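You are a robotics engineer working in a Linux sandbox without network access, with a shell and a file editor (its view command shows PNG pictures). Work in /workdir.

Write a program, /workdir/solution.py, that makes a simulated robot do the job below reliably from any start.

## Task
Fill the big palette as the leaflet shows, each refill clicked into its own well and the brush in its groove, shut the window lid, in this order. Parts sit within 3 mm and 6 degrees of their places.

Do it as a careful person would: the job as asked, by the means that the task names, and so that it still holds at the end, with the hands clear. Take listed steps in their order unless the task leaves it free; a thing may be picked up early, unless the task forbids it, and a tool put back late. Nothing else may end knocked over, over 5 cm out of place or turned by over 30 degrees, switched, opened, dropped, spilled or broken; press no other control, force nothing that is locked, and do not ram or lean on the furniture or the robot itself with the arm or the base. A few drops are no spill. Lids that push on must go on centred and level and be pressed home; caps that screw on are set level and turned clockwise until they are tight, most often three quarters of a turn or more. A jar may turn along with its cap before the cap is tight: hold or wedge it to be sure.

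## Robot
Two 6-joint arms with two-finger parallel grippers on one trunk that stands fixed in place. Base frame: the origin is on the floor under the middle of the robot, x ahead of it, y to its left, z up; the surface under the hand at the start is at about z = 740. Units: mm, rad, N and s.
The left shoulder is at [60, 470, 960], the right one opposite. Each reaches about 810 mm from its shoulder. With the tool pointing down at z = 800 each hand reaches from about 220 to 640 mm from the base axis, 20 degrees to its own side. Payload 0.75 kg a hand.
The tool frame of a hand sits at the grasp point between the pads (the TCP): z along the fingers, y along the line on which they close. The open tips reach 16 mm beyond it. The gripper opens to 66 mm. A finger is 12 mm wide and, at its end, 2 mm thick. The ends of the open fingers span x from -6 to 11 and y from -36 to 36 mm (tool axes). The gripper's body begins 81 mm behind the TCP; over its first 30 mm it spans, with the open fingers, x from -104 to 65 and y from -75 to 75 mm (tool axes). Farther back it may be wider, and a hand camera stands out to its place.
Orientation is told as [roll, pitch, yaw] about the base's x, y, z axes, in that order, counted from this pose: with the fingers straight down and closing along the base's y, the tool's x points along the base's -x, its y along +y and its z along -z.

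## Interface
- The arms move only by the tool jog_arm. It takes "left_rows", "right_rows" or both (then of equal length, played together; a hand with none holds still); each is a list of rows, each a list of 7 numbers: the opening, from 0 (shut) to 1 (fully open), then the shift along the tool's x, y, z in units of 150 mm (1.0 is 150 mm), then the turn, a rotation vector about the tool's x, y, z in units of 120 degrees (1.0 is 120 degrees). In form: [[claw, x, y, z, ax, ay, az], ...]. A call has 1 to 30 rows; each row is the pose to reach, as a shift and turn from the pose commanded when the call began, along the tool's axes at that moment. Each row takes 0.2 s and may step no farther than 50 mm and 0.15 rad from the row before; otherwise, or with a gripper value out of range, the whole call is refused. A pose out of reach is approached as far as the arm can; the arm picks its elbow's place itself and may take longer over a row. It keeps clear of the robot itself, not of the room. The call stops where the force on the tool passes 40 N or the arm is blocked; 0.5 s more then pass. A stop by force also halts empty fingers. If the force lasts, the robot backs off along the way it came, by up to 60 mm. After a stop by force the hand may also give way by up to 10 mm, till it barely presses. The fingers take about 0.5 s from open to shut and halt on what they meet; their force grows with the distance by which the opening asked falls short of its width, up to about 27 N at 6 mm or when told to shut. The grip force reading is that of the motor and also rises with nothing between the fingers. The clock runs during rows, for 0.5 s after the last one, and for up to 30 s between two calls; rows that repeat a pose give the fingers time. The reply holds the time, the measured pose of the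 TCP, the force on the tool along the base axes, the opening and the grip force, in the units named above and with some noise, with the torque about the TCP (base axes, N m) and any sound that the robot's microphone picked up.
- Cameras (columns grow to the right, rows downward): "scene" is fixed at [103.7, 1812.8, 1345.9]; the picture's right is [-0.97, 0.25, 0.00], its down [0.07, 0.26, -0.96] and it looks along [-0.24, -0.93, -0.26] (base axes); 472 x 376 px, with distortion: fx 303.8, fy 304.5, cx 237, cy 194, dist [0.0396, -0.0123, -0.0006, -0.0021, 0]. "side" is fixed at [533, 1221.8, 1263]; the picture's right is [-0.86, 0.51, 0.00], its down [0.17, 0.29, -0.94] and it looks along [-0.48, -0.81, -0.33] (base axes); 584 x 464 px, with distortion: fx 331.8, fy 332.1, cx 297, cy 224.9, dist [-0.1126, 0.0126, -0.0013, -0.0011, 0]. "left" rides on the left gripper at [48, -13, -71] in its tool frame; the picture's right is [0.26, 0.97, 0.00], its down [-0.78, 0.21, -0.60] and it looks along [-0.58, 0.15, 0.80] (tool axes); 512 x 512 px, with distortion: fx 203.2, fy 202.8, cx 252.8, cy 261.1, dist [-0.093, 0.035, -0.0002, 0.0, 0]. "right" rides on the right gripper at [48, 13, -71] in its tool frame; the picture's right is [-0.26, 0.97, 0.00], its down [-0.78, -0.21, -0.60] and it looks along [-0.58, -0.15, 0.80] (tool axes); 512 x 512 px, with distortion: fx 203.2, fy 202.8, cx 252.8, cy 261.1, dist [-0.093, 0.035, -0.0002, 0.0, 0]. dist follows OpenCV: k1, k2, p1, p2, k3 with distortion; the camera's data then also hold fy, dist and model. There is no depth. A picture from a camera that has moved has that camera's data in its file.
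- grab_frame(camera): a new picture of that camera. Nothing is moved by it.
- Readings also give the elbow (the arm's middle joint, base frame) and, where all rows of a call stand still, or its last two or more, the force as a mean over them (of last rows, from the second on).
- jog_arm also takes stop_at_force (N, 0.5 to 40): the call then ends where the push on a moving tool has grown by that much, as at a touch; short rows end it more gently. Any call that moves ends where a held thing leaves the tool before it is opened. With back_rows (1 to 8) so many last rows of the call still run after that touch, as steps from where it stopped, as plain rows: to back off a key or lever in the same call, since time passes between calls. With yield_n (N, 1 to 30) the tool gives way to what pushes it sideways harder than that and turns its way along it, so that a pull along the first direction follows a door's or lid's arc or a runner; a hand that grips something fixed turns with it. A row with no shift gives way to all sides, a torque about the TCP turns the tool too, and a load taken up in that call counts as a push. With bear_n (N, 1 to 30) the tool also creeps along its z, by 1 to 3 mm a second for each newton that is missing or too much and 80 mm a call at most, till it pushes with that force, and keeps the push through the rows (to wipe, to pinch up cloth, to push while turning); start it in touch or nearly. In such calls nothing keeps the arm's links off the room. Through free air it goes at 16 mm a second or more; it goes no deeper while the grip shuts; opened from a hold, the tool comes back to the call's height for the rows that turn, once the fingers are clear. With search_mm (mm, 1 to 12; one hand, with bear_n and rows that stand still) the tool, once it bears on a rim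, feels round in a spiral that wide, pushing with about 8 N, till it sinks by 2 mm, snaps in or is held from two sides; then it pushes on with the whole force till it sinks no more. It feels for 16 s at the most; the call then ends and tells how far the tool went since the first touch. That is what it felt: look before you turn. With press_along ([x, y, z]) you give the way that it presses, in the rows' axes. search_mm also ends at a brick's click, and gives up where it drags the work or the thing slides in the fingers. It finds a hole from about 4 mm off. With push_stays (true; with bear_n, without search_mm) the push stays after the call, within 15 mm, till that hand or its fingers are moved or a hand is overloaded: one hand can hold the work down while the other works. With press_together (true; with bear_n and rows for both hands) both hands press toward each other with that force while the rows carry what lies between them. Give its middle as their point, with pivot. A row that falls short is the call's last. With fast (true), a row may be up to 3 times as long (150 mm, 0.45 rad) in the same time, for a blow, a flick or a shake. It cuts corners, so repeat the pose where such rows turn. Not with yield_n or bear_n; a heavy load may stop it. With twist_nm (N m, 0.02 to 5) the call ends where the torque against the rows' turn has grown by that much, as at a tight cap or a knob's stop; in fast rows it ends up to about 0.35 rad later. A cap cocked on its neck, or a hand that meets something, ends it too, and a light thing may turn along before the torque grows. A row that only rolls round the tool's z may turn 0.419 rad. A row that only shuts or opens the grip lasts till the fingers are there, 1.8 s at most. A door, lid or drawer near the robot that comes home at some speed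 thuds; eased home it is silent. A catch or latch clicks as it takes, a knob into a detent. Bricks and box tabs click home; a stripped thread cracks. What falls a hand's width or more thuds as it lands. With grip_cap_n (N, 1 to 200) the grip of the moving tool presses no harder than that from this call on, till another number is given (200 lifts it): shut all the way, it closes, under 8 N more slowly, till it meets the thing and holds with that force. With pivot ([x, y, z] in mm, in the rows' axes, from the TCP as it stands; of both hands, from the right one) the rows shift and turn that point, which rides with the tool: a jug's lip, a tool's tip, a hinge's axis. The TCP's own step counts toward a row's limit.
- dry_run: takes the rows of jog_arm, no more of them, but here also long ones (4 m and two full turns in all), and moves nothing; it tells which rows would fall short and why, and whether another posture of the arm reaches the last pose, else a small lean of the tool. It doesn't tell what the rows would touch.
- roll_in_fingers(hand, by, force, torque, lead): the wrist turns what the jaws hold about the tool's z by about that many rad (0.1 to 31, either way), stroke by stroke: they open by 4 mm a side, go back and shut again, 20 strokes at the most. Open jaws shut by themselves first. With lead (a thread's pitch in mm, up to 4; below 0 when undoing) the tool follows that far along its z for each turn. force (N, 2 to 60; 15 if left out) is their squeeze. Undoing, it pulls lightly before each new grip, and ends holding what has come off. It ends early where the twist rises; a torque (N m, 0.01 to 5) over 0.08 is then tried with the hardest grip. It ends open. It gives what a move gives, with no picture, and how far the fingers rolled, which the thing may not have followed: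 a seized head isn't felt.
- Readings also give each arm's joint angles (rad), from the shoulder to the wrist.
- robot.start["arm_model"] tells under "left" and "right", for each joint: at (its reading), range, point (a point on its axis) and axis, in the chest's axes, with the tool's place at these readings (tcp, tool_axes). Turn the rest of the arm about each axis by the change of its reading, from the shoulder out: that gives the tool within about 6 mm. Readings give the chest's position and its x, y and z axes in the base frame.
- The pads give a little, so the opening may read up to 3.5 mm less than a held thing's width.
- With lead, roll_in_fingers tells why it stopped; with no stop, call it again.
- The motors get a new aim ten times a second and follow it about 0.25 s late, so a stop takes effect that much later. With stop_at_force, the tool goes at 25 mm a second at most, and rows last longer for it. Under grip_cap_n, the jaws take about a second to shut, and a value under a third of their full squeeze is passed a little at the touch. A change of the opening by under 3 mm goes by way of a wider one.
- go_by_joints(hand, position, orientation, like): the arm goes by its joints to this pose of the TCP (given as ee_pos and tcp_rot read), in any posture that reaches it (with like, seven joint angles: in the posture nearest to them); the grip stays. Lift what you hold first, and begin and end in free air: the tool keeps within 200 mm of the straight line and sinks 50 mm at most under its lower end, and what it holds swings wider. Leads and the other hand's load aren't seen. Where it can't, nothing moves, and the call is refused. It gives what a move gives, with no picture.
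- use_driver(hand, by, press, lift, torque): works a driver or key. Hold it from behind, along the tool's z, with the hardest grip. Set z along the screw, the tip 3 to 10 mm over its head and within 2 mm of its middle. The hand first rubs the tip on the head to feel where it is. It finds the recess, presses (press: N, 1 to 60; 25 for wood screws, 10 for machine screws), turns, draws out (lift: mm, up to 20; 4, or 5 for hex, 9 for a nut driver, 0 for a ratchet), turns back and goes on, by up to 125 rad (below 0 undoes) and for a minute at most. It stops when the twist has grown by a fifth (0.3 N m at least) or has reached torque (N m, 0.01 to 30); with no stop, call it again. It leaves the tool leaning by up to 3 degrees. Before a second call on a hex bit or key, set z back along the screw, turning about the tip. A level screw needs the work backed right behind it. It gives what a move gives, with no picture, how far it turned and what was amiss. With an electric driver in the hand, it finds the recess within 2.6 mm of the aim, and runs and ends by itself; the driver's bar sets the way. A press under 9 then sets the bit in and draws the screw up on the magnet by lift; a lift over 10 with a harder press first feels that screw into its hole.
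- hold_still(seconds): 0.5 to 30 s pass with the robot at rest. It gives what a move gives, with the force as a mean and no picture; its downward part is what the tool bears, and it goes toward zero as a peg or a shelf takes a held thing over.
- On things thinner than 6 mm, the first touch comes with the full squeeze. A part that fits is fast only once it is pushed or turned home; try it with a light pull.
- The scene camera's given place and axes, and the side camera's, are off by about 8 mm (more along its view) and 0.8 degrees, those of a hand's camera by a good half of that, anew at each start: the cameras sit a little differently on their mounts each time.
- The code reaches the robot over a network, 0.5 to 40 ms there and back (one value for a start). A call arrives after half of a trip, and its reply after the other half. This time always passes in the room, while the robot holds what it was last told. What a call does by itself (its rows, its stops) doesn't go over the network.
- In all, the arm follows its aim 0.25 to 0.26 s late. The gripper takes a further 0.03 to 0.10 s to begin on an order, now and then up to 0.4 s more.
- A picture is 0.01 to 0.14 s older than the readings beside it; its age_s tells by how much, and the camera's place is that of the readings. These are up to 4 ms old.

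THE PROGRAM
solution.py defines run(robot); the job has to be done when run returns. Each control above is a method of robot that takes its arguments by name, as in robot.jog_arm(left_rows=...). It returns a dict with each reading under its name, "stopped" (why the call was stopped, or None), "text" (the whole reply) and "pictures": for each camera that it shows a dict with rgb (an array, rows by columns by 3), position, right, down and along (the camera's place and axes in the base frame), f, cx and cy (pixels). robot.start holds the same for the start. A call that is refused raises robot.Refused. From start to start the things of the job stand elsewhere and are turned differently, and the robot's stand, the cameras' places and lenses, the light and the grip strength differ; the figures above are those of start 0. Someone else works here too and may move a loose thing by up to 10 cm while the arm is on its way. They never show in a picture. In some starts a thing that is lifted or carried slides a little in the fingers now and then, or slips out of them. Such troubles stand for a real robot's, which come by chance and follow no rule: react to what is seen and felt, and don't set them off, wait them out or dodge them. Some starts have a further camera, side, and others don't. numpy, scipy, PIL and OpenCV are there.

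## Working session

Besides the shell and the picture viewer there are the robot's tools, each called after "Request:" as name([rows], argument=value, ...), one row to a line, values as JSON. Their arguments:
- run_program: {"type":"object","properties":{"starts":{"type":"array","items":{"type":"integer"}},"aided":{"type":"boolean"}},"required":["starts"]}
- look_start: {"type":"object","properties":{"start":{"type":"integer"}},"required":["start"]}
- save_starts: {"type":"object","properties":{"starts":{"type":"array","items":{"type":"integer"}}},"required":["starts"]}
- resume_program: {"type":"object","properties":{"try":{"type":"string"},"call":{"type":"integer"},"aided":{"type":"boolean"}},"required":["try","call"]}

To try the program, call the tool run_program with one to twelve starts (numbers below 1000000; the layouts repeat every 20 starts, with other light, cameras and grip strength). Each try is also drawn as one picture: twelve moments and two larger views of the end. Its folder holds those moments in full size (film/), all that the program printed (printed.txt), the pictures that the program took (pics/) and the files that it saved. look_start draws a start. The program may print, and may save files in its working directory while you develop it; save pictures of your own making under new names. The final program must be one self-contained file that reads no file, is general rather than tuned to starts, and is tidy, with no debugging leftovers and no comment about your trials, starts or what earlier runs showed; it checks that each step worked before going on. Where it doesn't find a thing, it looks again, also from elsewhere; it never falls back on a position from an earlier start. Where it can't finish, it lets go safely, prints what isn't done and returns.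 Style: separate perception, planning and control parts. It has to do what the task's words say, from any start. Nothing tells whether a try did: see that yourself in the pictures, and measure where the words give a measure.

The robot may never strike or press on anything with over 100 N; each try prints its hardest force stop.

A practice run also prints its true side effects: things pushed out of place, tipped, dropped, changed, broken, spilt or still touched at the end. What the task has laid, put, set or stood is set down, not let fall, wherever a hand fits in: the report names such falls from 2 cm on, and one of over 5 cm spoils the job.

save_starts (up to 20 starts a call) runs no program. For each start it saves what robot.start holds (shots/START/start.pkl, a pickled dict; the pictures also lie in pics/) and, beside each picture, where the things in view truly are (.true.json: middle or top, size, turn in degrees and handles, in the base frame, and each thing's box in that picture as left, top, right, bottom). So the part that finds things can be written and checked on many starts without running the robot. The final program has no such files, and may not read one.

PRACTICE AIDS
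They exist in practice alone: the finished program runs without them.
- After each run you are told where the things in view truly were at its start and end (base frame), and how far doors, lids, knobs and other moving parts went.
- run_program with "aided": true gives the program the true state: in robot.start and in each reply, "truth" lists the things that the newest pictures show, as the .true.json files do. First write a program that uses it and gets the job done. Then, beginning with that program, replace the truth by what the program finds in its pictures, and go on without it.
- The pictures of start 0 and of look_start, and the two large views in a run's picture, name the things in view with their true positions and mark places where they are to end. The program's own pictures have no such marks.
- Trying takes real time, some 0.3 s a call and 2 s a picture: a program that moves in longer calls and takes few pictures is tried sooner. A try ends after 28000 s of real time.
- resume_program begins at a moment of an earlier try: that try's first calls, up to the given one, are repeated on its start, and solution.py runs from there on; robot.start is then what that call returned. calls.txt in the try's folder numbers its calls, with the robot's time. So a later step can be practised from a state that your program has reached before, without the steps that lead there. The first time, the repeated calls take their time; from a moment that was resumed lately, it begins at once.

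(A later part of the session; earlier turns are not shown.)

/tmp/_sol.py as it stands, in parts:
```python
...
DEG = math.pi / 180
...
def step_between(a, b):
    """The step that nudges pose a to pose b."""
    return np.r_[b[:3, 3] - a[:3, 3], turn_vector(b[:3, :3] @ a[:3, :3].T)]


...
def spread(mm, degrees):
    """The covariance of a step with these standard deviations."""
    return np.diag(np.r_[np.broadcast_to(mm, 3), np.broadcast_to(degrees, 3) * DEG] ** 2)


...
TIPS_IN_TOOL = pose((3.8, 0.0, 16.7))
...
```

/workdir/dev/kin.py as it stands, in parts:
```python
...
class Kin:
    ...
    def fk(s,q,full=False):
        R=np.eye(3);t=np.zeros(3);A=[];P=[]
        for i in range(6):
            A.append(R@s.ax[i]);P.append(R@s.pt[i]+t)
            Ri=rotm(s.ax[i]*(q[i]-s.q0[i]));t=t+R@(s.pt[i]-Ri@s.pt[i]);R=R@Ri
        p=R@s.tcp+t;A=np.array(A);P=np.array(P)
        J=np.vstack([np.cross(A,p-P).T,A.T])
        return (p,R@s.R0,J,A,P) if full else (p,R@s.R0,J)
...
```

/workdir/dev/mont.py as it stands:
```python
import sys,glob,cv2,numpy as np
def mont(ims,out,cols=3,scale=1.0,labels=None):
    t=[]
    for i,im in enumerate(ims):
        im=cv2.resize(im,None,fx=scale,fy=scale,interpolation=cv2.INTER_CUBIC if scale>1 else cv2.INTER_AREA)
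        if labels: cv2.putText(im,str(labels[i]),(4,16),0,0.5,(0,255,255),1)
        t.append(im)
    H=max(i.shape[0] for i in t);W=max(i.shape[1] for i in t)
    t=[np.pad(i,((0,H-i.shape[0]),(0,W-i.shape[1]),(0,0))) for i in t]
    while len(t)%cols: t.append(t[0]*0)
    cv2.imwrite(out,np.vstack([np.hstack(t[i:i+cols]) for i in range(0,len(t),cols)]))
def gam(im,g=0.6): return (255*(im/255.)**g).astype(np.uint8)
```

```bash
cd /workdir; cat src/30_edges.py; cat dev/lib.py dev/base.py dev/kin.py
```

```text
# ======================================================================================
# Perception: fitting the edges of a known shape to a picture.
# ======================================================================================

class Picture:
    """A camera picture in Lab colours, with its lens. Points are in the camera's frame."""

    def __init__(self, data):
        self.lab = cv2.cvtColor(np.asarray(data["rgb"], np.float32) / 255, cv2.COLOR_RGB2Lab)
        self.size = np.array(self.lab.shape[1::-1])
        self.focus = np.array([data["f"], data.get("fy", data["f"])])
        self.middle = np.array([data["cx"], data["cy"]])
        self.distortion = np.asarray(data.get("dist", np.zeros(5)), float)
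        self.camera_as_read = pose(data["position"],
                                   orthonormal([data["right"], data["down"], data["along"]]))

    def project(self, points):
        flat = np.clip(points[..., :2] / np.maximum(points[..., 2:], 1e-3), -3, 3)
        x, y = flat[..., 0], flat[..., 1]
        k1, k2, p1, p2, k3 = self.distortion
        r2 = x * x + y * y
        gain = 1 + r2 * (k1 + r2 * (k2 + r2 * k3))
        bent = np.stack([x * gain + 2 * p1 * x * y + p2 * (r2 + 2 * x * x),
                         y * gain + 2 * p2 * x * y + p1 * (r2 + 2 * y * y)], axis=-1)
        return bent * self.focus + self.middle

    def shows(self, points, border=5):
        pixels = self.project(points)
        inside = ((pixels > border) & (pixels < self.size - 1 - border)).all(axis=-1)
        return inside & (points[..., 2] > 10)

    def sample(self, pixels):
        pixels = np.asarray(pixels, np.float32)
        return cv2.remap(self.lab, pixels[..., 0], pixels[..., 1], cv2.INTER_CUBIC,
                         borderMode=cv2.BORDER_REPLICATE)


@dataclass
class Edges:
    """Points on edges. `tint` weighs the Lab gradient so that a clear edge gives about 1.

    An edge with a `band` is a dark stripe, which reaches that far to both sides."""
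    points: np.ndarray
    tangents: np.ndarray
    outward: np.ndarray
    tint: np.ndarray
    band: np.ndarray

    @staticmethod
    def level(points, outward, tint, band=0.0):
        return Edges(points, np.cross(UP, outward), outward,
                     np.broadcast_to(tint, points.shape), np.broadcast_to(band, points.shape))

    @staticmethod
    def joined(groups):
        return Edges(*map(np.vstack, zip(*(vars(group).values() for group in groups))))

    def __len__(self):
        return len(self.points)

    def __getitem__(self, chosen):
        return Edges(*(values[chosen] for values in vars(self).values()))

    def carried(self, a):
        axes = a[:3, :3].T
        return Edges(carry(a, self.points), self.tangents @ axes, self.outward @ axes,
                     self.tint, self.band @ axes)


@dataclass
class Fit:
    place: np.ndarray
    covariance: np.ndarray
    found: int = 0
    sought: int = 0

    @property
    def share(self):
        return self.found / max(self.sought, 1)


class EdgeFitter:
    """Finds the pose that lays a model's edges on those of a picture.

    Either the edges move (`camera` is then the camera's fixed pose), or the camera does
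    (`camera` is then its pose on the moving hand)."""

    PITCH = 0.5
    NOISE = 1.0

    def __init__(self, picture, camera, camera_moves):
        self.picture, self.camera, self.camera_moves = picture, camera, camera_moves
        self.random = np.random.default_rng(0)

    def to_camera(self, place):
        return inverse(place @ self.camera) if self.camera_moves else inverse(self.camera) @ place

    def lay(self, edges, place):
        """Pixels of the edges, their normals there, and how a step shifts them along these."""
        project, seen = self.picture.project, edges.carried(self.to_camera(place))
        pixels = project(seen.points)
        along = project(seen.points + 0.1 * seen.tangents) - pixels
        normals = np.c_[along[:, 1], -along[:, 0]]
        normals /= np.linalg.norm(normals, axis=1, keepdims=True) + 1e-12
        outward = ((project(seen.points + 0.1 * seen.outward) - pixels) * normals).sum(axis=1)
        normals *= np.where(outward < 0, -1, 1)[:, None]
        widths = 2 * np.abs(((project(seen.points + seen.band) - pixels) * normals).sum(axis=1))
        slopes = np.empty((len(edges), 6))
        for axis, size in enumerate((1e-2,) * 3 + (1e-4,) * 3):
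            moved = carry(self.to_camera(nudged(place, np.eye(6)[axis] * size)), edges.points)
            slopes[:, axis] = ((project(moved) - pixels) * normals).sum(axis=1) / size
        return pixels, normals, widths, slopes

    def responses(self, edges, pixels, normals, widths, reach):
        """How much the picture looks like each edge, at offsets along its normal."""
        pad = 16
        steps = int(reach / self.PITCH) + pad
        offsets = np.arange(-steps, steps + 1) * self.PITCH
        line = pixels[:, None] + offsets[:, None] * normals[:, None]
        side = normals[:, None, ::-1] * (1, -1)
        profile = sum(self.picture.sample(line + k * side) for k in (-1.2, 0.0, 1.2)) / 3
        slope = gaussian_filter1d((profile * edges.tint[:, None]).sum(axis=2), 0.8 / self.PITCH,
                                  axis=1, order=1) / self.PITCH
        half = np.round(np.clip(widths, 2.0, 10.0) / 2 / self.PITCH).astype(int)[:, None]
        columns = np.arange(pad, len(offsets) - pad)[None]
        stripe = (np.take_along_axis(slope, columns + half, 1)
                  - np.take_along_axis(slope, columns - half, 1))
        is_stripe = np.abs(edges.band).any(axis=1, keepdims=True)
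        return offsets[pad:-pad], np.where(is_stripe, stripe, slope[:, pad:-pad])

    def search(self, edges, place, covariance):
        """The pose, among those the covariance allows, with the strongest edges."""
        pixels, normals, widths, slopes = self.lay(edges, place)
        root = np.linalg.cholesky(covariance)
        slopes = slopes @ root
        doubt = np.percentile(np.linalg.norm(slopes, axis=1), 80)
        if doubt < 0.8:
            return place
        reach = min(3.5 * doubt + 2, 36)
        offsets, response = self.responses(edges, pixels, normals, widths, reach)
        strength, rows = np.clip(response, 0, 3) ** 0.7, np.arange(len(edges))
        mean, scatter = np.zeros(6), 1.5 * np.eye(6)
        for _ in range(9):
            blur = np.median(np.linalg.norm(slopes @ scatter, axis=1)) * 0.25
            soft = gaussian_filter1d(strength, max(blur, 0.5) / self.PITCH, axis=1)
            tries = mean + self.random.standard_normal((500, 6)) @ scatter.T
            columns = np.rint((tries @ slopes.T - offsets[0]) / self.PITCH).astype(int)
            score = soft[rows, np.clip(columns, 0, len(offsets) - 1)].sum(axis=1)
            best = tries[np.argsort(0.25 * (tries ** 2).sum(axis=1) - score)[:40]]
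            mean = best.mean(axis=0)
            scatter = np.linalg.cholesky(1.3 * np.cov(best.T) + 1e-8 * np.eye(6))
        return nudged(place, root @ mean)

    def match(self, edges, place, reach):
        """For each edge: the offset of its likeliest match, its weight, and the slopes."""
        pixels, normals, widths, slopes = self.lay(edges, place)
        offsets, response = self.responses(edges, pixels, normals, widths, reach + 1)
        middle = response[:, 1:-1]
        is_peak = (middle >= response[:, :-2]) & (middle > response[:, 2:])
        likely = np.where(is_peak, middle, 0) * np.exp(-0.5 * (offsets[1:-1] / reach) ** 2)
        column, rows = likely.argmax(axis=1) + 1, np.arange(len(edges))
        before, peak, after = (response[rows, column + k] for k in (-1, 0, 1))
        shift = 0.5 * (after - before) / np.maximum(2 * peak - before - after, 1e-6)
        weights = np.clip(peak, 0, 1) ** 2 * (likely.max(axis=1) > 0.3)
        return offsets[column] + np.clip(shift, -1, 1) * self.PITCH, weights, slopes

    def fit(self, edges_at, guess, covariance):
        """Fit the edges that `edges_at(pose)` gives, beginning at a guess."""
        place, prior, edges = guess, np.linalg.inv(covariance), edges_at(guess)
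        if len(edges) < 8:
            return Fit(guess, covariance)
        place = self.search(edges, guess, covariance)
        for reach in (3.5, 2.5, 1.5, 1.5):
            edges = edges_at(place) if reach > 2 else edges
            if len(edges) < 8:
                return Fit(guess, covariance)
            offsets, weights, slopes = self.match(edges, place, reach)
            drift, step = step_between(guess, place), np.zeros(6)
            for softness in (reach, reach / 2, reach / 3, reach / 3):
                misses = offsets - slopes @ step
                trust = weights / (1 + (misses / softness) ** 2) ** 1.5 / self.NOISE ** 2
                information = prior + slopes.T @ (slopes * trust[:, None])
                step = np.linalg.solve(information, slopes.T @ (trust * offsets) - prior @ drift)
            place = nudged(place, step)
        found = int(((np.abs(offsets - slopes @ step) < 0.8) & (weights > 0.25)).sum())
        return Fit(place, np.linalg.inv(information), found, len(edges))


DARK_INSIDE = np.array([0.25, 0.0, 0.0])


def finger_edges(opening):
    groups = []
    for side in (-1, 1):
        for start, end, skip, count in FINGER_EDGES:
            start, end = (np.add(p, (0, opening / 2, 0)) * (1, side, 1) for p in (start, end))
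            points = start + np.outer(np.linspace(skip, 1 - skip, count), end - start)
            tangents = np.tile((end - start) / np.linalg.norm(end - start), (count, 1))
            inner = np.array([-1.0, side * (opening / 2 + 12), -35.0])
            outward = (points - inner) / 40
            groups.append(Edges(points, tangents, outward, np.tile(DARK_INSIDE, (count, 1)),
                                0 * points))
    return Edges.joined(groups)


def hollow_edges(shape, middle, eye):
    """The dark stripe that the chamfer and the wall of a well make, seen from a point."""
    rim, outward = shape.outline(3.5, WELL_PLAY + WELL_CHAMFER)
    rim = rim + middle
    slant = ((rim - eye) * outward).sum(axis=1) / max(eye[2], 1.0)
    foot = rim - outward * WELL_CHAMFER - np.outer(np.where(slant > 0, WELL_DEPTH, WELL_CHAMFER), UP)
    stripes = Edges.level((rim + foot) / 2, outward, (0.55, 0, 0), (rim - foot) / 2)
    return stripes[(slant > -0.35) & (slant < 1.8)]


def palette_edges(eye):
    """The palette's dark outline, but for the side with the hinge."""
    points, outward = PALETTE.outline(4.0)
    near = ((eye - points) * outward).sum(axis=1) > 0
    points = points - np.outer(near * PALETTE_HEIGHT, UP)
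    on_straight = np.abs(np.abs(points[:, :2]) - (PALETTE.half_x, PALETTE.half_y)).max(axis=1) > 6
    return Edges.level(points, outward, DARK_INSIDE)[on_straight & (outward[:, 0] < 0.5)]


def board_edges(eye):
    """The grey board's outline on the warmer table top."""
    points, outward = BOARD.outline(9.0)
    points = points + BOARD_MIDDLE
    far = ((eye - points) * outward).sum(axis=1) < 0
    on_straight = np.abs(np.abs(points - BOARD_MIDDLE)[:, :2] - (BOARD.half_x, BOARD.half_y)).max(axis=1) > 14
    by_lid = (outward[:, 0] > 0.5) & (np.abs(points[:, 1]) < PALETTE.half_y + 25)
    return Edges.level(points, outward, (0, 0.05, 0.4))[far & on_straight & ~by_lid]


def refill_edges(shape, colour, spacing=2.5):
    """The border of a refill's powder; `colour` is its Lab difference from the board."""
    chroma = np.hypot(*colour[1:])
    if chroma > 8:
        tint, inset = np.r_[0, -colour[1:]] / chroma / (0.12 * chroma), REFILL_RIM
    else:
        tint, inset = -np.sign(colour[0]) * DARK_INSIDE, REFILL_RIM * (colour[0] < 0)
    return Edges.level(*shape.outline(spacing, -inset), tint)
import glob,sys,pickle,time
sys.path.insert(0,'/workdir/dev')
_src=''.join(open(f).read() for f in sorted(glob.glob('/workdir/src/*.py')))
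open('/tmp/_sol.py','w').write(_src)
sys.path.insert(0,'/tmp')
from _sol import *
import _sol
from mont import mont,gam
np.set_printoptions(precision=2, suppress=True, linewidth=200)
def bgr(pic): return (np.clip(cv2.cvtColor(pic.lab,cv2.COLOR_Lab2BGR),0,1)**0.7*255).astype(np.uint8)
def draw(pic,pts,s=2,im=None,col=(0,0,255)):
    if im is None: im=cv2.resize(bgr(pic),None,fx=s,fy=s,interpolation=cv2.INTER_CUBIC)
    for u in pic.project(pts[pic.shows(pts)]): cv2.circle(im,tuple((((u+.5)*s-.5)*16).astype(int)),13,col,-1,cv2.LINE_AA,4)
    return im
import numpy as np, pickle, time
from scipy.spatial.transform import Rotation as Rot
np.set_printoptions(precision=2, suppress=True, linewidth=200)
FLIP=np.diag([-1.,1,-1])
def toolR(rpy): return Rot.from_euler('xyz',rpy).as_matrix()@FLIP
def down(yaw,tilt=0):
    return toolR([0,0,np.radians(yaw)])@Rot.from_rotvec([0,-np.radians(tilt),0]).as_matrix()
LOG=[]
class Arm:
    def __init__(s,robot,h):
        s.r=robot;s.h=h;s.last=robot.start;s.claw=min(1,robot.start[h+'_grip_width']/66)
        s.cp,s.cR=s.pose()
    def pose(s,d=None):
        d=d or s.last
        return np.array(d[s.h+'_ee_pos']),toolR(d[s.h+'_tcp_rot'])
    def jog(s,rows,**k):
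        t=time.time()
        d=s.r.jog_arm(**{s.h+'_rows':[list(map(float,r)) for r in rows]},**k)
        s.last=d
        LOG.append(('jog',s.h,rows,k,{a:b for a,b in d.items() if a!='pictures'},s.cp.copy(),s.cR.copy()))
        return d
    def goto(s,p,R=None,claw=None,step=25,hold=0,**k):
        R=s.cR if R is None else R
        if claw is not None: s.claw=claw
        dp=s.cR.T@(np.array(p,float)-s.cp); dr=Rot.from_matrix(s.cR.T@R).as_rotvec()
        n=int(max(1,np.ceil(np.linalg.norm(dp)/step),np.ceil(np.linalg.norm(dr)/0.12)))
        rows=[[s.claw,*(dp*i/n/150),*(dr*i/n/np.radians(120))] for i in range(1,n+1)]
        rows+= [rows[-1]]*hold
        s.cp=np.array(p,float);s.cR=R
        d=s.jog(rows,**k)
        mp,mR=s.pose()
        print(s.h,'t',d['t'],'cmd',s.cp,'err',mp-s.cp,np.degrees(Rot.from_matrix(mR@s.cR.T).as_rotvec()),'F',d[s.h+'_wrist_force'],'w',d[s.h+'_grip_width'],d[s.h+'_grasp_force'],d['stopped'],list(d.get('pictures',{})))
        return d
    def snap(s,tag='',cam=None):
        d=s.r.grab_frame(camera=cam or s.h)
        LOG.append(('pic',cam or s.h,tag,d,s.last))
        return d
def save(): pickle.dump(LOG,open('log.pkl','wb'))
import numpy as np
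from scipy.spatial.transform import Rotation as Rot
FLIP=np.diag([-1.,1,-1])
def toolR(rpy): return Rot.from_euler('xyz',rpy).as_matrix()@FLIP
def rotm(v):
    a=np.sqrt(v@v)
    if a<1e-12: return np.eye(3)
    x,y,z=v/a;K=np.array([[0,-z,y],[z,0,-x],[-y,x,0]])
    return np.eye(3)+np.sin(a)*K+(1-np.cos(a))*K@K
def rotv(R): return Rot.from_matrix(R).as_rotvec()
class Kin:
    def __init__(s,start,h):
        m=start['arm_model'][h];s.J=[0,1,3,4,5,6]
        s.q0=np.array(m['at'])[s.J];s.pt=np.array(m['point'])[s.J]+[0,0,960];s.ax=np.array(m['axis'])[s.J];s.ax/=np.linalg.norm(s.ax,axis=1)[:,None]
        s.tcp=np.array(m['tcp'])+[0,0,960];u,_,vt=np.linalg.svd(np.array(m['tool_axes']).T);s.R0=u@vt
    def fk(s,q,full=False):
        R=np.eye(3);t=np.zeros(3);A=[];P=[]
        for i in range(6):
            A.append(R@s.ax[i]);P.append(R@s.pt[i]+t)
            Ri=rotm(s.ax[i]*(q[i]-s.q0[i]));t=t+R@(s.pt[i]-Ri@s.pt[i]);R=R@Ri
        p=R@s.tcp+t;A=np.array(A);P=np.array(P)
        J=np.vstack([np.cross(A,p-P).T,A.T])
        return (p,R@s.R0,J,A,P) if full else (p,R@s.R0,J)
    def ik(s,p,R,q):
        q=np.array(q,float)
        for _ in range(30):
            pp,RR,J=s.fk(q);e=np.r_[p-pp,rotv(R@RR.T)]
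            d=np.linalg.solve(J,e);q+=d*min(1,.3/np.abs(d).max()) if np.abs(d).max()>0 else 0
            if np.abs(d).max()<1e-7:break
        return q
```

```bash
cd /workdir; cat dev/a6.py; cat dev/e3.py
```

```text
from lib import *
from kin import Kin,toolR
COL=dict(pearl=(30,0,0),gold=(15,0,45),copper=(0,30,40),rose=(8,25,-3),lilac=(2,22,-32),bronze=(-20,16,22),ivory=(25,-3,12),peach=(12,18,35),cherry=(-22,45,22),plum=(-22,32,-32),navy=(-22,10,-42),moss=(-12,-26,22),charcoal=(-30,0,-4))
LAY=dict(pearl=(70,232),gold=(-20,165),copper=(160,232),rose=(160,165),lilac=(-20,232),bronze=(70,165),ivory=(70,-212),peach=(104,-152),cherry=(138,-212),plum=(-32,-152),navy=(2,-212),moss=(172,-152),charcoal=(36,-152))
SH={k:(OBLONG if v[1]>0 else ROUND) for k,v in LAY.items()}
def scene(pic,mount,w,parts='pwbr'):
    def f(hand):
        cam=hand@mount;eye=cam[:3,3]
        G=[]
        if 'p' in parts:G+=[palette_edges(eye)]
        if 'b' in parts:G+=[board_edges(eye)]
        if 'w' in parts:G+=[hollow_edges(s,m,eye) for s,m in WELLS]+[hollow_edges(GROOVE,GROOVE_MIDDLE,eye)]
        if 'r' in parts:G+=[refill_edges(SH[k],np.array(COL[k],float),3.5).carried(pose((*LAY[k],7))) for k in LAY]
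        E=Edges.joined(G);E=E[pic.shows(carry(inverse(cam),E.points))]
        d=E.points-eye;r=np.linalg.norm(d,axis=1);E=E[(eye[2]/r**2*203>0.3)]
        for s in(-1,1):
            for S in FINGER_SOLIDS[s]: E=E[~S.hides(hand@pose((0,s*w/2,0)),eye,E.points)]
        return E
    return f
def read_hand(d,h): return pose(d[h+'_ee_pos'],toolR(d[h+'_tcp_rot']))@TIPS_IN_TOOL
def calib(st,h):
    pic=Picture(st['pictures'][h]);m0=inverse(read_hand(st,h))@pic.camera_as_read
    E=finger_edges(66.);F=EdgeFitter(pic,np.eye(4),True)
    f=F.fit(lambda p:E,m0,spread((3.5,3.5,5),0.35))
    f=F.fit(lambda p:E,f.place,spread((3.5,3.5,5),0.3))
    return f,m0
if __name__=='__main__':
  res={}
  for run in sys.argv[1:]:
    st,P=pickle.load(open(run+'/start.pkl','rb'));L=[l for l in pickle.load(open(run+'/log.pkl','rb')) if l[0]=='pic']
    for h in('right','left'):
        f,m0=calib(st,h);mount=f.place;print(run,h,step_between(m0,mount)/[1,1,1,DEG,DEG,DEG],f.found,f.sought)
        corr=None;out=[];rows=[]
        for l in L:
            if l[1]!=h: continue
            pic=Picture(l[3]['pictures'][h]);rd=pose(-P)@pic.camera_as_read@inverse(m0)
            rd=pose(-P)@read_hand(l[4],h)
            F=EdgeFitter(pic,mount,True);t=time.time()
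            if corr is None:
                cands=[]
                for k in range(12):
                    g=nudged(rd,np.random.default_rng(k).standard_normal(6)*[4,4,4,.04,.04,.04])
                    cands.append(F.fit(scene(pic,mount,66),g,spread(5,2)))
                print([c.found for c in cands]);fit=max(cands,key=lambda c:c.found)
            else: fit=F.fit(scene(pic,mount,66),nudged(rd,corr),spread(3,1))
            fit=F.fit(scene(pic,mount,66),fit.place,spread(3,1))
            if fit.share>.6 or corr is None: corr=step_between(rd,fit.place)
            rows.append((np.array(l[4][h+'_joint angles']),rd,fit,l[4][h+'_wrist_force'],pic))
            if len(sys.argv)==2: print(l[2],rd[:3,3],step_between(rd,fit.place)/[1,1,1,DEG,DEG,DEG],fit.found,fit.sought,np.sqrt(np.diag(fit.covariance))/[1,1,1,DEG,DEG,DEG],round(time.time()-t,2))
        print(np.round([r[2].share for r in rows],2))
        res[run,h]=(st,P,mount,[r[:4] for r in rows])
  pickle.dump(res,open('v/cal.pkl','wb'))
def run(robot):
    R=Arm(robot,'right');L=Arm(robot,'left')
    P=np.array([t['centre'] for t in robot.start['truth'] if 'palette' in t['name']][0])+[-2,0,2]
    pickle.dump((robot.start,P),open('start.pkl','wb'))
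    rng=np.random.default_rng(0)
    def tour(A,s):
        sh=np.array([60,470*-s])
        A.goto(P+[0,-60*s,150],down(0));A.snap('a')
        A.goto(P+[0,-60*s,120],down(45*s));A.snap('a')
        pts=[(-36,-87),(-36,-17),(46,-90),(46,0),(-36,50),(46,60),(-36,-87),(-30,-165),(70,-165),(160,-165),(160,-230),(70,-230),(-10,-230),(46,-60),(46,30),(-36,17)]
        for x,y in pts:
            p=P+[x,y*s,0];d=p[:2]-sh
            need=abs(d[1])-np.sqrt(max(570**2-d[0]**2,0));tilt=np.degrees(np.arcsin(np.clip(need/200,0,1)))+rng.uniform(0,8)
            if tilt>38: continue
            A.goto(p+[0,0,65],down(90*s,tilt));A.snap('hi')
            A.goto(p+[0,0,40],down(90*s,tilt));A.snap('lo')
            A.goto(p+[0,0,65])
        A.goto(P+[0,-250*s,200],down(90*s))
    L.goto([300,250,950],down(-90))
    tour(R,1);tour(L,-1)
    save()
```

```bash
cd /workdir; time python dev/a6.py runs/005_start0 runs/005_start13 runs/005_start17 runs/005_start7 2>&1 | tail -50
```

```text
runs/005_start0 right [-1.3  -0.59 -1.17  0.59  0.15  0.29] 115 116
[685, 685, 686, 685, 684, 685, 685, 683, 683, 682, 684, 685]
[0.97 0.94 0.93 0.93 0.89 0.86 0.89 0.94 0.95 0.94 0.87 0.87 0.95 0.96 0.94 0.91 0.84 0.92 0.89 0.94 0.97 1.   0.94 0.96 0.87 0.94 0.86 0.86 0.9  0.9  0.95 0.96 0.86 0.88]
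runs/005_start0 left [ 2.82  0.53  0.38 -0.41 -0.02 -0.2 ] 116 116
[696, 696, 696, 693, 693, 693, 697, 695, 695, 694, 695, 696]
[0.83 0.83 0.71 0.78 0.79 0.74 0.7  0.64 0.75 0.74 0.76 0.8  0.8  0.78 0.73 0.72 0.73 0.72 0.75 0.83 0.84 0.91 0.83 0.87 0.8  0.8  0.75 0.73 0.65 0.63 0.73 0.73 0.74 0.81]
runs/005_start13 right [ 0.59 -3.16 -4.22 -0.05  0.02  0.1 ] 113 116
[663, 663, 663, 662, 664, 662, 664, 664, 665, 663, 664, 665]
[0.91 0.92 0.9  0.9  0.87 0.84 0.88 0.91 0.93 0.91 0.89 0.87 0.95 0.95 0.93 0.91 0.81 0.88 0.85 0.89 1.   0.99 0.86 0.83 0.83 0.91 0.8  0.83 0.9  0.91 0.95 0.94 0.86 0.86]
runs/005_start13 left [-4.21  0.98 11.7  -0.24 -0.59 -0.27] 114 116
[688, 689, 678, 687, 688, 687, 683, 689, 689, 688, 688, 689]
[0.85 0.85 0.77 0.79 0.84 0.77 0.75 0.71 0.82 0.76 0.79 0.76 0.83 0.72 0.83 0.83 0.75 0.78 0.77 0.85 0.85 0.98 0.82 0.89 0.78 0.84 0.84 0.83 0.77 0.71 0.77 0.77 0.81 0.79]
runs/005_start17 right [-4.07  2.5   5.09  0.05  0.26 -0.14] 115 116
[694, 695, 229, 695, 694, 695, 695, 695, 695, 695, 695, 695]
[0.91 0.92 0.9  0.88 0.87 0.83 0.86 0.82 0.9  0.88 0.87 0.85 0.92 0.88 0.9  0.86 0.89 0.85 0.84 0.75 0.98 0.94 0.84 0.87 0.8  0.8  0.8  0.77 0.87 0.85 0.9  0.89 0.87 0.84]
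runs/005_start17 left [ 3.3  -1.76  0.73  0.19 -0.24 -0.31] 102 116
[622, 622, 623, 622, 622, 622, 623, 623, 623, 621, 622, 623]
[0.84 0.77 0.77 0.72 0.78 0.77 0.62 0.61 0.74 0.76 0.75 0.74 0.81 0.82 0.88 0.93 0.86 0.82 0.86 0.87 0.54 0.58]
runs/005_start7 right [ 2.52  2.74 -5.55 -0.1   0.4   0.31] 116 116
[683, 684, 256, 340, 681, 682, 685, 683, 681, 684, 685, 683]
[0.9  0.92 0.9  0.9  0.87 0.84 0.87 0.86 0.89 0.83 0.89 0.88 0.91 0.88 0.9  0.89 0.88 0.84 0.79 0.81 0.92 1.   0.81 0.82 0.76 0.82 0.71 0.74 0.88 0.83 0.91 0.9  0.87 0.85]
runs/005_start7 left [ 1.22  4.26 -0.75 -0.39  0.08  0.07] 84 116
[149, 200, 176, 644, 143, 153, 196, 643, 644, 96, 150, 151]
[0.79 0.79 0.63 0.75 0.77 0.75 0.62 0.61 0.68 0.69 0.74 0.71 0.81 0.8  0.87 0.94 0.85 0.83 0.85 0.86]
real	1m31.347s
user	2m42.907s
sys	0m1.229s
```

View /workdir/start0/pics/000_left.png

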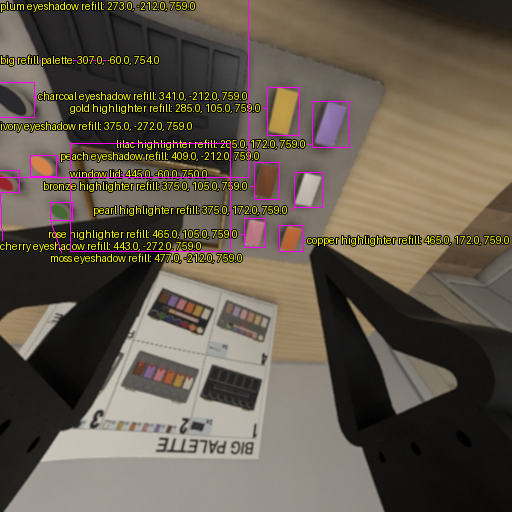

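View /workdir/start0/pics/000_right.png

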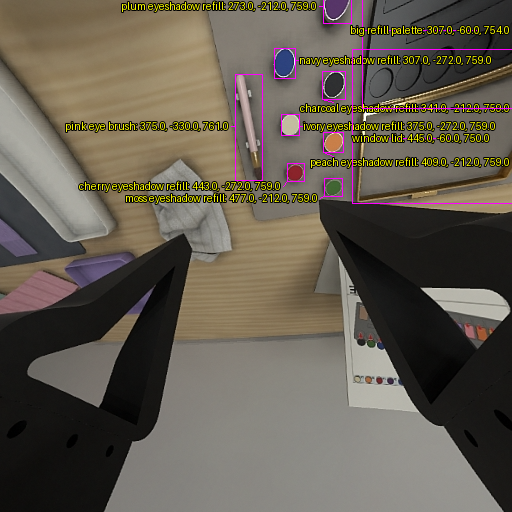

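```bash
cd /workdir; cat > dev/a7.py <<'E'
from lib import *
from kin import Kin,toolR
res=pickle.load(open('v/cal.pkl','rb'))
U=np.array([1,1,1,DEG,DEG,DEG])
def feats(K,q,mode):
    p,R,J,A,P=K.fk(q,True)
    tip=p+R@TIPS_IN_TOOL[:3,3]
    J=np.vstack([np.cross(A,tip-P).T,A.T])
    cols=[];sig=[]
    def add(M,s):
        cols.append(M);sig.extend(np.broadcast_to(s,M.shape[1]))
    # world shift/rot
    M=np.eye(6);M[:3,3:]=np.cross(np.eye(3),tip-[350,-100,756]).T
    add(M,[3,3,3,.005,.005,.005])
    if 'j' in mode: add(J,0.05)
    if 't' in mode:
        M=np.zeros((6,6));M[:3,:3]=R;M[3:,3:]=R;add(M,[2,2,2,.02,.02,.02])
    if 'g' in mode:
        # gravity torque of a mass at wrist/hand, and at elbow
        g=np.array([0,0,-1.])
        c=p-R[:,2]*130
        t1=np.einsum('ij,ij->i',A,np.cross(c-P,g))
        add(J*t1,[2e-5,5e-5,5e-5,3e-4,3e-4,3e-4])
    if 's' in mode: add(J*(q-K.q0),0.01)
    if 'h' in mode:
        add(J*np.sin(q),0.01);add(J*np.cos(q),0.01)
    if 'l' in mode:
        for i in (1,2,3):
            M=np.zeros((6,1));d=(P[i+1] if i<3 else p)-P[i];M[:3,0]=d/max(np.linalg.norm(d),1);add(M,1.5)
    if 'a' in mode:
        for i in range(1,6):
            a=A[i];b=np.cross(A[i],A[i-1]); 
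            if np.linalg.norm(b)<.1: b=np.cross(a,P[i]-P[i-1]);b2=np.cross(a,b)
            b/=np.linalg.norm(b)
            add(np.r_[np.cross(b,tip-P[i]),b][:,None],0.005)
    return np.hstack(cols),np.array(sig)
for mode in ['j','jt','jtg','jts','jth','jtgl','jtga','jtgsla','jtghla']:
    out=[];out2=[]
    for (run,h),(st,P,mount,rows) in res.items():
        K=Kin(st,h);X=[];Y=[];W=[]
        for q,rd,fit,F in rows:
            if fit.share<.6: continue
            x,sig=feats(K,q[K.J],mode);X.append(x);Y.append(step_between(rd,fit.place));W.append(np.linalg.inv(fit.covariance+spread(.3,.15)))
        n=len(X);e=[]
        def solve(idx):
            A=np.diag(1/sig**2)+sum(X[i].T@W[i]@X[i] for i in idx);b=sum(X[i].T@W[i]@Y[i] for i in idx)
            return np.linalg.solve(A,b)
        for k in range(2,n,2):
            th=solve([i for i in range(n) if i not in(k,k+1)])
            e+= [(Y[i]-X[i]@th)/U for i in (k,k+1) if i<n]
        out.append(np.sqrt((np.array(e)**2).mean(0)))
        if mode=='jtg' : print(run,h,solve(range(n))[:6]/U,solve(range(n))[6:12]/DEG,solve(range(n))[12:18]/U,solve(range(n))[18:]*1e5)
    print(mode,np.mean(out,0),np.max(out,0))
(st,P,mount,rows)=res['runs/005_start13','right']
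for q,rd,fit,F in rows: print(rd[:3,3],step_between(rd,fit.place)/U,q[[0,1,3,4,5,6]])
E
python dev/a7.py
```

```text
j [0.47 0.55 0.64 0.19 0.18 0.1 ] [1.88 2.45 2.78 0.43 0.37 0.29]
jt [0.47 0.37 0.62 0.2  0.18 0.13] [1.86 1.27 2.77 0.47 0.39 0.54]
runs/005_start0 right [ 0.34  2.09 -2.22 -0.39  0.05 -0.07] [ 1.01  0.22 -0.29 -3.25  0.38 -1.58] [ 0.11  0.16 -0.65  0.2  -0.01 -0.26] [ 0.   -0.32 -0.11 -5.92  3.25  0.  ]
runs/005_start0 left [ 4.39 -2.88  0.6   0.1   0.17 -0.27] [-0.05 -0.79  0.69 -0.89  1.5  -2.62] [ 0.11 -0.25  0.88 -0.01 -0.32  0.42] [ 0.    0.68 -0.54 10.05  5.63 -0.22]
runs/005_start13 right [-0.54  0.36  0.79 -0.23 -0.68 -0.04] [ 0.6   0.34  0.18 -1.68 -0.67 -2.29] [ 0.01  0.17 -1.38  0.1  -0.05 -0.37] [  0.     0.95  -2.09  -9.52 -12.96   0.  ]
runs/005_start13 left [-1.32 -2.28 -2.63  0.23  0.15  0.21] [ 1.45 -0.19 -0.11 -4.01 -0.43 -5.47] [-0.12 -0.19  0.15 -0.01 -0.11  0.88] [ 0.    0.39 -1.41  5.22 -1.99 -0.1 ]
runs/005_start17 right [-6.29 -2.21 -0.16  0.01 -0.12 -0.27] [ 0.2  -0.17  0.25  0.33 -2.84  1.78] [ 0.03  0.26 -2.09  0.08 -0.02  0.28] [ 0.    0.32  0.36 -1.5  -1.03  0.  ]
runs/005_start17 left [ 0.35 -0.45 -1.55  0.16 -0.23 -0.02] [ 0.51  0.09  0.3  -1.7  -0.35 -0.93] [-0.58  0.67 -2.5   0.16 -0.2   0.13] [ 0.   -0.13  0.04 -6.05 -7.18  0.08]
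runs/005_start7 right [-3.76 -2.88 -0.53  0.25  0.35 -0.1 ] [-0.87 -0.22  0.02  3.25 -0.93  0.68] [ 0.21 -0.11 -2.56  0.01  0.02  0.11] [ 0.   -0.2  -0.5  -7.73 -7.98  0.  ]
runs/005_start7 left [-8.02 -9.46 -7.44 -0.64  1.47  1.16] [-0.06  3.15 -6.77  0.17 -5.01  0.64] [ 6.25 -1.41 -1.3   1.53 -0.23 -0.07] [  0.   -21.85  62.17 -16.6    4.1   -0.01]
jtg [0.37 0.42 0.6  0.2  0.19 0.12] [0.97 1.73 2.61 0.54 0.43 0.44]
jts [0.51 0.32 0.57 0.19 0.17 0.11] [2.09 0.95 2.39 0.39 0.29 0.31]
jth [0.47 0.44 0.69 0.19 0.17 0.09] [1.8  1.91 3.36 0.42 0.32 0.14]
jtgl [0.34 0.38 0.53 0.23 0.22 0.1 ] [0.75 1.41 1.99 0.74 0.7  0.27]
jtga [0.41 0.41 0.62 0.22 0.19 0.1 ] [1.37 1.65 2.73 0.65 0.41 0.29]
jtgsla [0.37 0.33 0.63 0.19 0.17 0.1 ] [0.94 1.01 2.82 0.43 0.27 0.27]
jtghla [0.44 0.45 0.7  0.2  0.18 0.1 ] [1.58 2.   3.52 0.54 0.32 0.23]
[ -4.23 -64.48 133.49] [ 0.4   2.43 -1.78 -0.93 -2.06  3.89] [ 0.96  0.32  1.66 -0.01  1.17  0.96]
[  0.46 -61.01 107.45] [ 0.86  2.17 -1.86 -0.92 -2.06  3.93] [ 0.96  0.36  1.69 -0.01  1.08  0.19]
[-32.31 -91.89  43.77] [ 0.37  1.58 -1.39 -0.82 -2.04  4.35] [ 0.97  0.34  2.    0.05  0.74 -0.63]
[-30.88 -88.34  28.03] [-0.02  1.39 -1.98 -0.67 -2.09  4.48] [ 0.97  0.38  2.    0.06  0.68 -0.64]
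[-33.65 -25.63  46.3 ] [ 0.25  1.99 -2.43 -0.82 -2.1   4.25] [ 1.07  0.49  1.71  0.01  0.91 -0.51]
[-32.45 -23.66  24.71] [ 0.16  2.07 -2.7  -0.8  -2.07  4.25] [ 1.07  0.54  1.71  0.01  0.86 -0.51]
[ 46.07 -94.32  43.33] [ 0.39  1.58 -1.25 -0.92 -1.86  4.21] [ 0.83  0.49  1.73 -0.01  0.93 -0.72]
[ 48.38 -91.15  27.87] [ 0.58  1.33 -1.25 -0.97 -1.86  4.27] [ 0.83  0.52  1.74 -0.01  0.87 -0.73]
[47.05 -8.05 48.83] [ 0.28  1.88 -3.16 -0.68 -1.97  3.92] [ 0.95  0.67  1.37 -0.01  1.11 -0.62]
[49.19 -4.33 27.11] [ 0.26  1.66 -2.81 -0.74 -2.01  4.07] [ 0.95  0.72  1.36 -0.01  1.06 -0.62]
[-33.87  44.82  36.74] [-0.33  2.26 -3.48 -0.75 -2.66  4.06] [ 1.13  0.65  1.45  0.04  0.96 -0.47]
[-31.77  49.49  26.49] [-0.35  1.72 -3.31 -0.7  -2.53  4.15] [ 1.13  0.67  1.46  0.04  0.91 -0.47]
[47.48 54.61 45.49] [-0.25  1.73 -3.51 -0.74 -2.43  3.7 ] [ 0.99  0.79  1.17  0.06  1.1  -0.6 ]
[50.23 60.29 26.26] [-0.1   1.43 -3.51 -0.72 -2.52  3.78] [ 0.99  0.82  1.17  0.07  1.04 -0.61]
[-35.26 -87.79  43.67] [ 0.38  1.61 -1.93 -0.71 -2.07  4.3 ] [ 0.98  0.34  1.99  0.06  0.75 -0.64]
[-33.23 -87.17  27.94] [ 0.14  1.49 -1.9  -0.58 -2.05  4.43] [ 0.98  0.38  2.    0.06  0.68 -0.64]
[ -28.97 -166.1    46.33] [ 0.46  0.91 -1.23 -0.63 -2.    4.47] [ 0.81  0.19  2.23  0.1   0.66 -0.83]
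[ -26.36 -163.95   27.3 ] [ 0.42  0.92 -1.19 -0.68 -1.93  4.58] [ 0.81  0.24  2.24  0.11  0.57 -0.85]
[  68.3  -170.35   50.96] [ 0.16  0.96 -0.38 -1.   -2.    4.29] [ 0.63  0.36  1.93  0.08  0.81 -1.  ]
[  73.47 -167.17   30.45] [ 0.21  0.93 -0.66 -1.04 -1.97  4.32] [ 0.63  0.41  1.93  0.08  0.75 -1.  ]
[ 157.3  -169.04   49.06] [ 0.04  0.73 -0.28 -1.41 -2.05  3.96] [ 0.5   0.55  1.6   0.13  0.94 -1.15]
[ 160.95 -166.71   26.96] [ 0.12  0.69 -0.46 -1.39 -1.94  4.06] [ 0.5   0.6   1.6   0.14  0.89 -1.16]
[ 160.41 -231.11   42.98] [ 0.09  0.32  0.01 -1.3  -1.69  4.06] [ 0.37  0.5   1.71  0.14  0.9  -1.28]
[ 164.4  -229.49   28.57] [ 0.07  0.31 -0.24 -1.23 -1.65  4.2 ] [ 0.37  0.53  1.72  0.14  0.84 -1.29]
[  73.53 -235.33   47.01] [ 0.33  0.42 -0.01 -1.03 -1.58  4.49] [ 0.51  0.31  2.02  0.    0.81 -1.06]
[  75.71 -233.08   29.08] [ 0.62  0.65  0.45 -1.12 -1.59  4.55] [ 0.51  0.35  2.04 -0.    0.74 -1.06]
[  -4.87 -233.09   47.88] [-0.23  0.21 -0.29 -0.98 -1.9   4.37] [ 0.58  0.12  2.33  0.16  0.63 -1.12]
[  -3.33 -231.41   28.16] [-0.01  0.46 -0.24 -1.14 -1.72  4.39] [ 0.58  0.18  2.35  0.18  0.54 -1.15]
[ 46.58 -69.13  48.01] [ 0.33  1.69 -1.73 -0.97 -1.96  4.14] [ 0.87  0.53  1.64 -0.01  0.97 -0.69]
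[ 48.36 -66.43  25.01] [-0.02  1.42 -1.65 -0.97 -2.18  4.2 ] [ 0.87  0.58  1.63 -0.01  0.93 -0.69]
[49.73 23.47 47.23] [-0.28  1.83 -3.4  -0.66 -2.32  3.89] [ 0.96  0.71  1.31  0.05  1.05 -0.64]
[51.61 26.95 28.21] [-0.24  1.8  -3.25 -0.69 -2.37  3.91] [ 0.96  0.74  1.31  0.05  1.   -0.64]
[-32.36  10.8   38.3 ] [ 0.18  1.84 -3.42 -0.63 -2.36  4.12] [ 1.11  0.61  1.52 -0.    1.   -0.46]
[-30.37  14.79  27.22] [ 0.08  1.86 -3.48 -0.7  -2.38  4.22] [ 1.11  0.63  1.53 -0.    0.95 -0.46]
```

```bash
cd /workdir; cat dev/e2.py dev/a4.py dev/a5.py; python - <<'E'
import pickle,numpy as np
L=pickle.load(open('runs/005_start0/log.pkl','rb'))
for l in L[5:8]:
    if l[0]=='jog': print(l[4]['text'][:1500]); print(l[4].keys()); break
E
```

```text
def run(robot):
    R=Arm(robot,'right');L=Arm(robot,'left')
    d=L.goto([300,250,950],down(-90))
    R.goto([300,-110,900],down(0));R.goto([300,-110,830],down(90))
    k=Kin(robot.start,'right')
    q0=k.ik(R.cp,R.cR,np.array(R.last['right_joint angles'])[k.J])
    seq=list(range(0,40,4))+list(range(40,-40,-4))+list(range(-40,20,4))+[20]*6+list(range(20,-10,-2))+[-10]*4
    seq+=[10,10,-10,-10,15,15,-15,-15,20,20,-20,-20,30,30,-30,-30,0,0]
    for i,a in enumerate(seq):
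        p,Rr,_=k.fk(q0+a*1e-3*np.array([1,-1,1,1,1,1]))
        R.goto(p,Rr,step=50)
        if i<48 and i%2==0: R.snap('tri')
    save()
import sys;sys.path.insert(0,'dev')
from a3 import *
g,C=pickle.load(open('v/ba.pkl','rb'));g['x1']=372.5
kind,P,N=model(g)
rows={}
for i,(p,R) in C.items():
    if i not in (1,2,4,6,7,8): continue
    c=Cam(L[i][3]['pictures']['right'],p,R)
    gray=cv2.cvtColor(c.pic['rgb'],cv2.COLOR_RGB2GRAY).astype(np.float32)
    s=np.arange(-6,3,0.05)
    Q=P[:,None]+s[None,:,None]*N[:,None]
    uv=c.proj(Q).astype(np.float32);pr=cv2.remap(gray,uv[...,0],uv[...,1],cv2.INTER_CUBIC)
    u,n,sc=img_normals(c,P,N)
    st=L[i][4];c0=Cam(c.pic);D=c.R@c0.R.T
    ok=(kind=='well')&(u>10).all(1)&(u<500).all(1)&(sc>1.3)&(P[:,0]<300)
    for hh in finger_hulls(c.p+D@(np.array(st['right_ee_pos'])-c0.p),D@toolR(st['right_tcp_rot']),66): ok&=~hidden(c.p,P,hh)
    t=((P-c.p)*N).sum(1)/(c.p[2]-P[:,2])
    for j in np.flatnonzero(ok): rows.setdefault(int(np.round(t[j]*10)),[]).append(pr[j]/pr[j][-20:].mean())
ks=range(min(rows),max(rows)+1)
im=np.vstack([np.tile(np.mean(rows[k],0) if k in rows else s*0,(30,1)) for k in ks])
im=cv2.cvtColor(cv2.resize(np.clip(im*200,0,255).astype(np.uint8),None,fx=5,fy=1),cv2.COLOR_GRAY2BGR)
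for x in range(-6,3): cv2.line(im,((x+6)*100,0),((x+6)*100,im.shape[0]),(0,0,255) if x==0 else (0,160,0))
for j,k in enumerate(ks): cv2.putText(im,str(k/10),(0,30*j+20),0,0.5,(0,255,255))
cv2.imwrite('v/a.png',im)
import sys;sys.path.insert(0,'dev')
from kin import *
import pickle
np.set_printoptions(precision=1, suppress=True, linewidth=200,formatter={'float':lambda x:'%6.1f'%x})
st=pickle.load(open('shots/0/start.pkl','rb'))
k=Kin(st,'right');q0=None
for l in pickle.load(open('runs/004_start0/log.pkl','rb'))[2:]:
    if l[0]!='jog':continue
    h=l[1];d=l[4];q=np.array(d[h+'_joint angles'])[k.J]
    qm=k.ik(np.array(d[h+'_ee_pos']),toolR(d[h+'_tcp_rot']),q);qc=k.ik(l[5],l[6],q)
    if q0 is None:q0=qc
    print('%4.0f'%((qc-q0)[0]*1e3),'q',(qm-q0)*1e3,'q-qc',(qm-qc)*1e3)
t: 9.9
left_ee_pos: [299.0, 248.6, 949.7]
left_tcp_rot: [-0.002, -0.004, -1.571]
left_wrist_force: [3.9, -5.5, -0.6]
left_ft_torque: [0.03, 0.09, 0.05]
left_grip_width: 66.1
left_grasp_force: 0.1
left_joint angles: [0.744, -0.04, 0.0, 1.995, 0.005, 1.185, -0.829]
left_elbow: [94.6, 437.8, 1262.8]
right_ee_pos: [272.9, -149.7, 817.1]
right_tcp_rot: [-0.004, -0.072, 1.562]
right_wrist_force: [4.8, 7.7, -4.3]
right_ft_torque: [-0.11, -0.01, -0.04]
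right_grip_width: 66.2
right_grasp_force: 0.0
right_joint angles: [0.965, 0.337, 0.0, 1.995, 0.054, 0.75, -0.637]
right_elbow: [145.6, -341.4, 1222.6]
right joints allow a turn about the tool's z of: [3.665, -2.269]
chest position: [-0.2, 0.1, 959.9]
chest axes: [[1.0, 0.0, 0.0], [0.0, 1.0, 0.0], [0.0, 0.0, 1.0]]
dict_keys(['stopped', 'text', 't', 'left_ee_pos', 'left_tcp_rot', 'left_wrist_force', 'left_ft_torque', 'left_grip_width', 'left_grasp_force', 'left_joint angles', 'left_elbow', 'right_ee_pos', 'right_tcp_rot', 'right_wrist_force', 'right_ft_torque', 'right_grip_width', 'right_grasp_force', 'right_joint angles', 'right_elbow', "right joints allow a turn about the tool's z of", 'chest position', 'chest axes', 'truth'])
```

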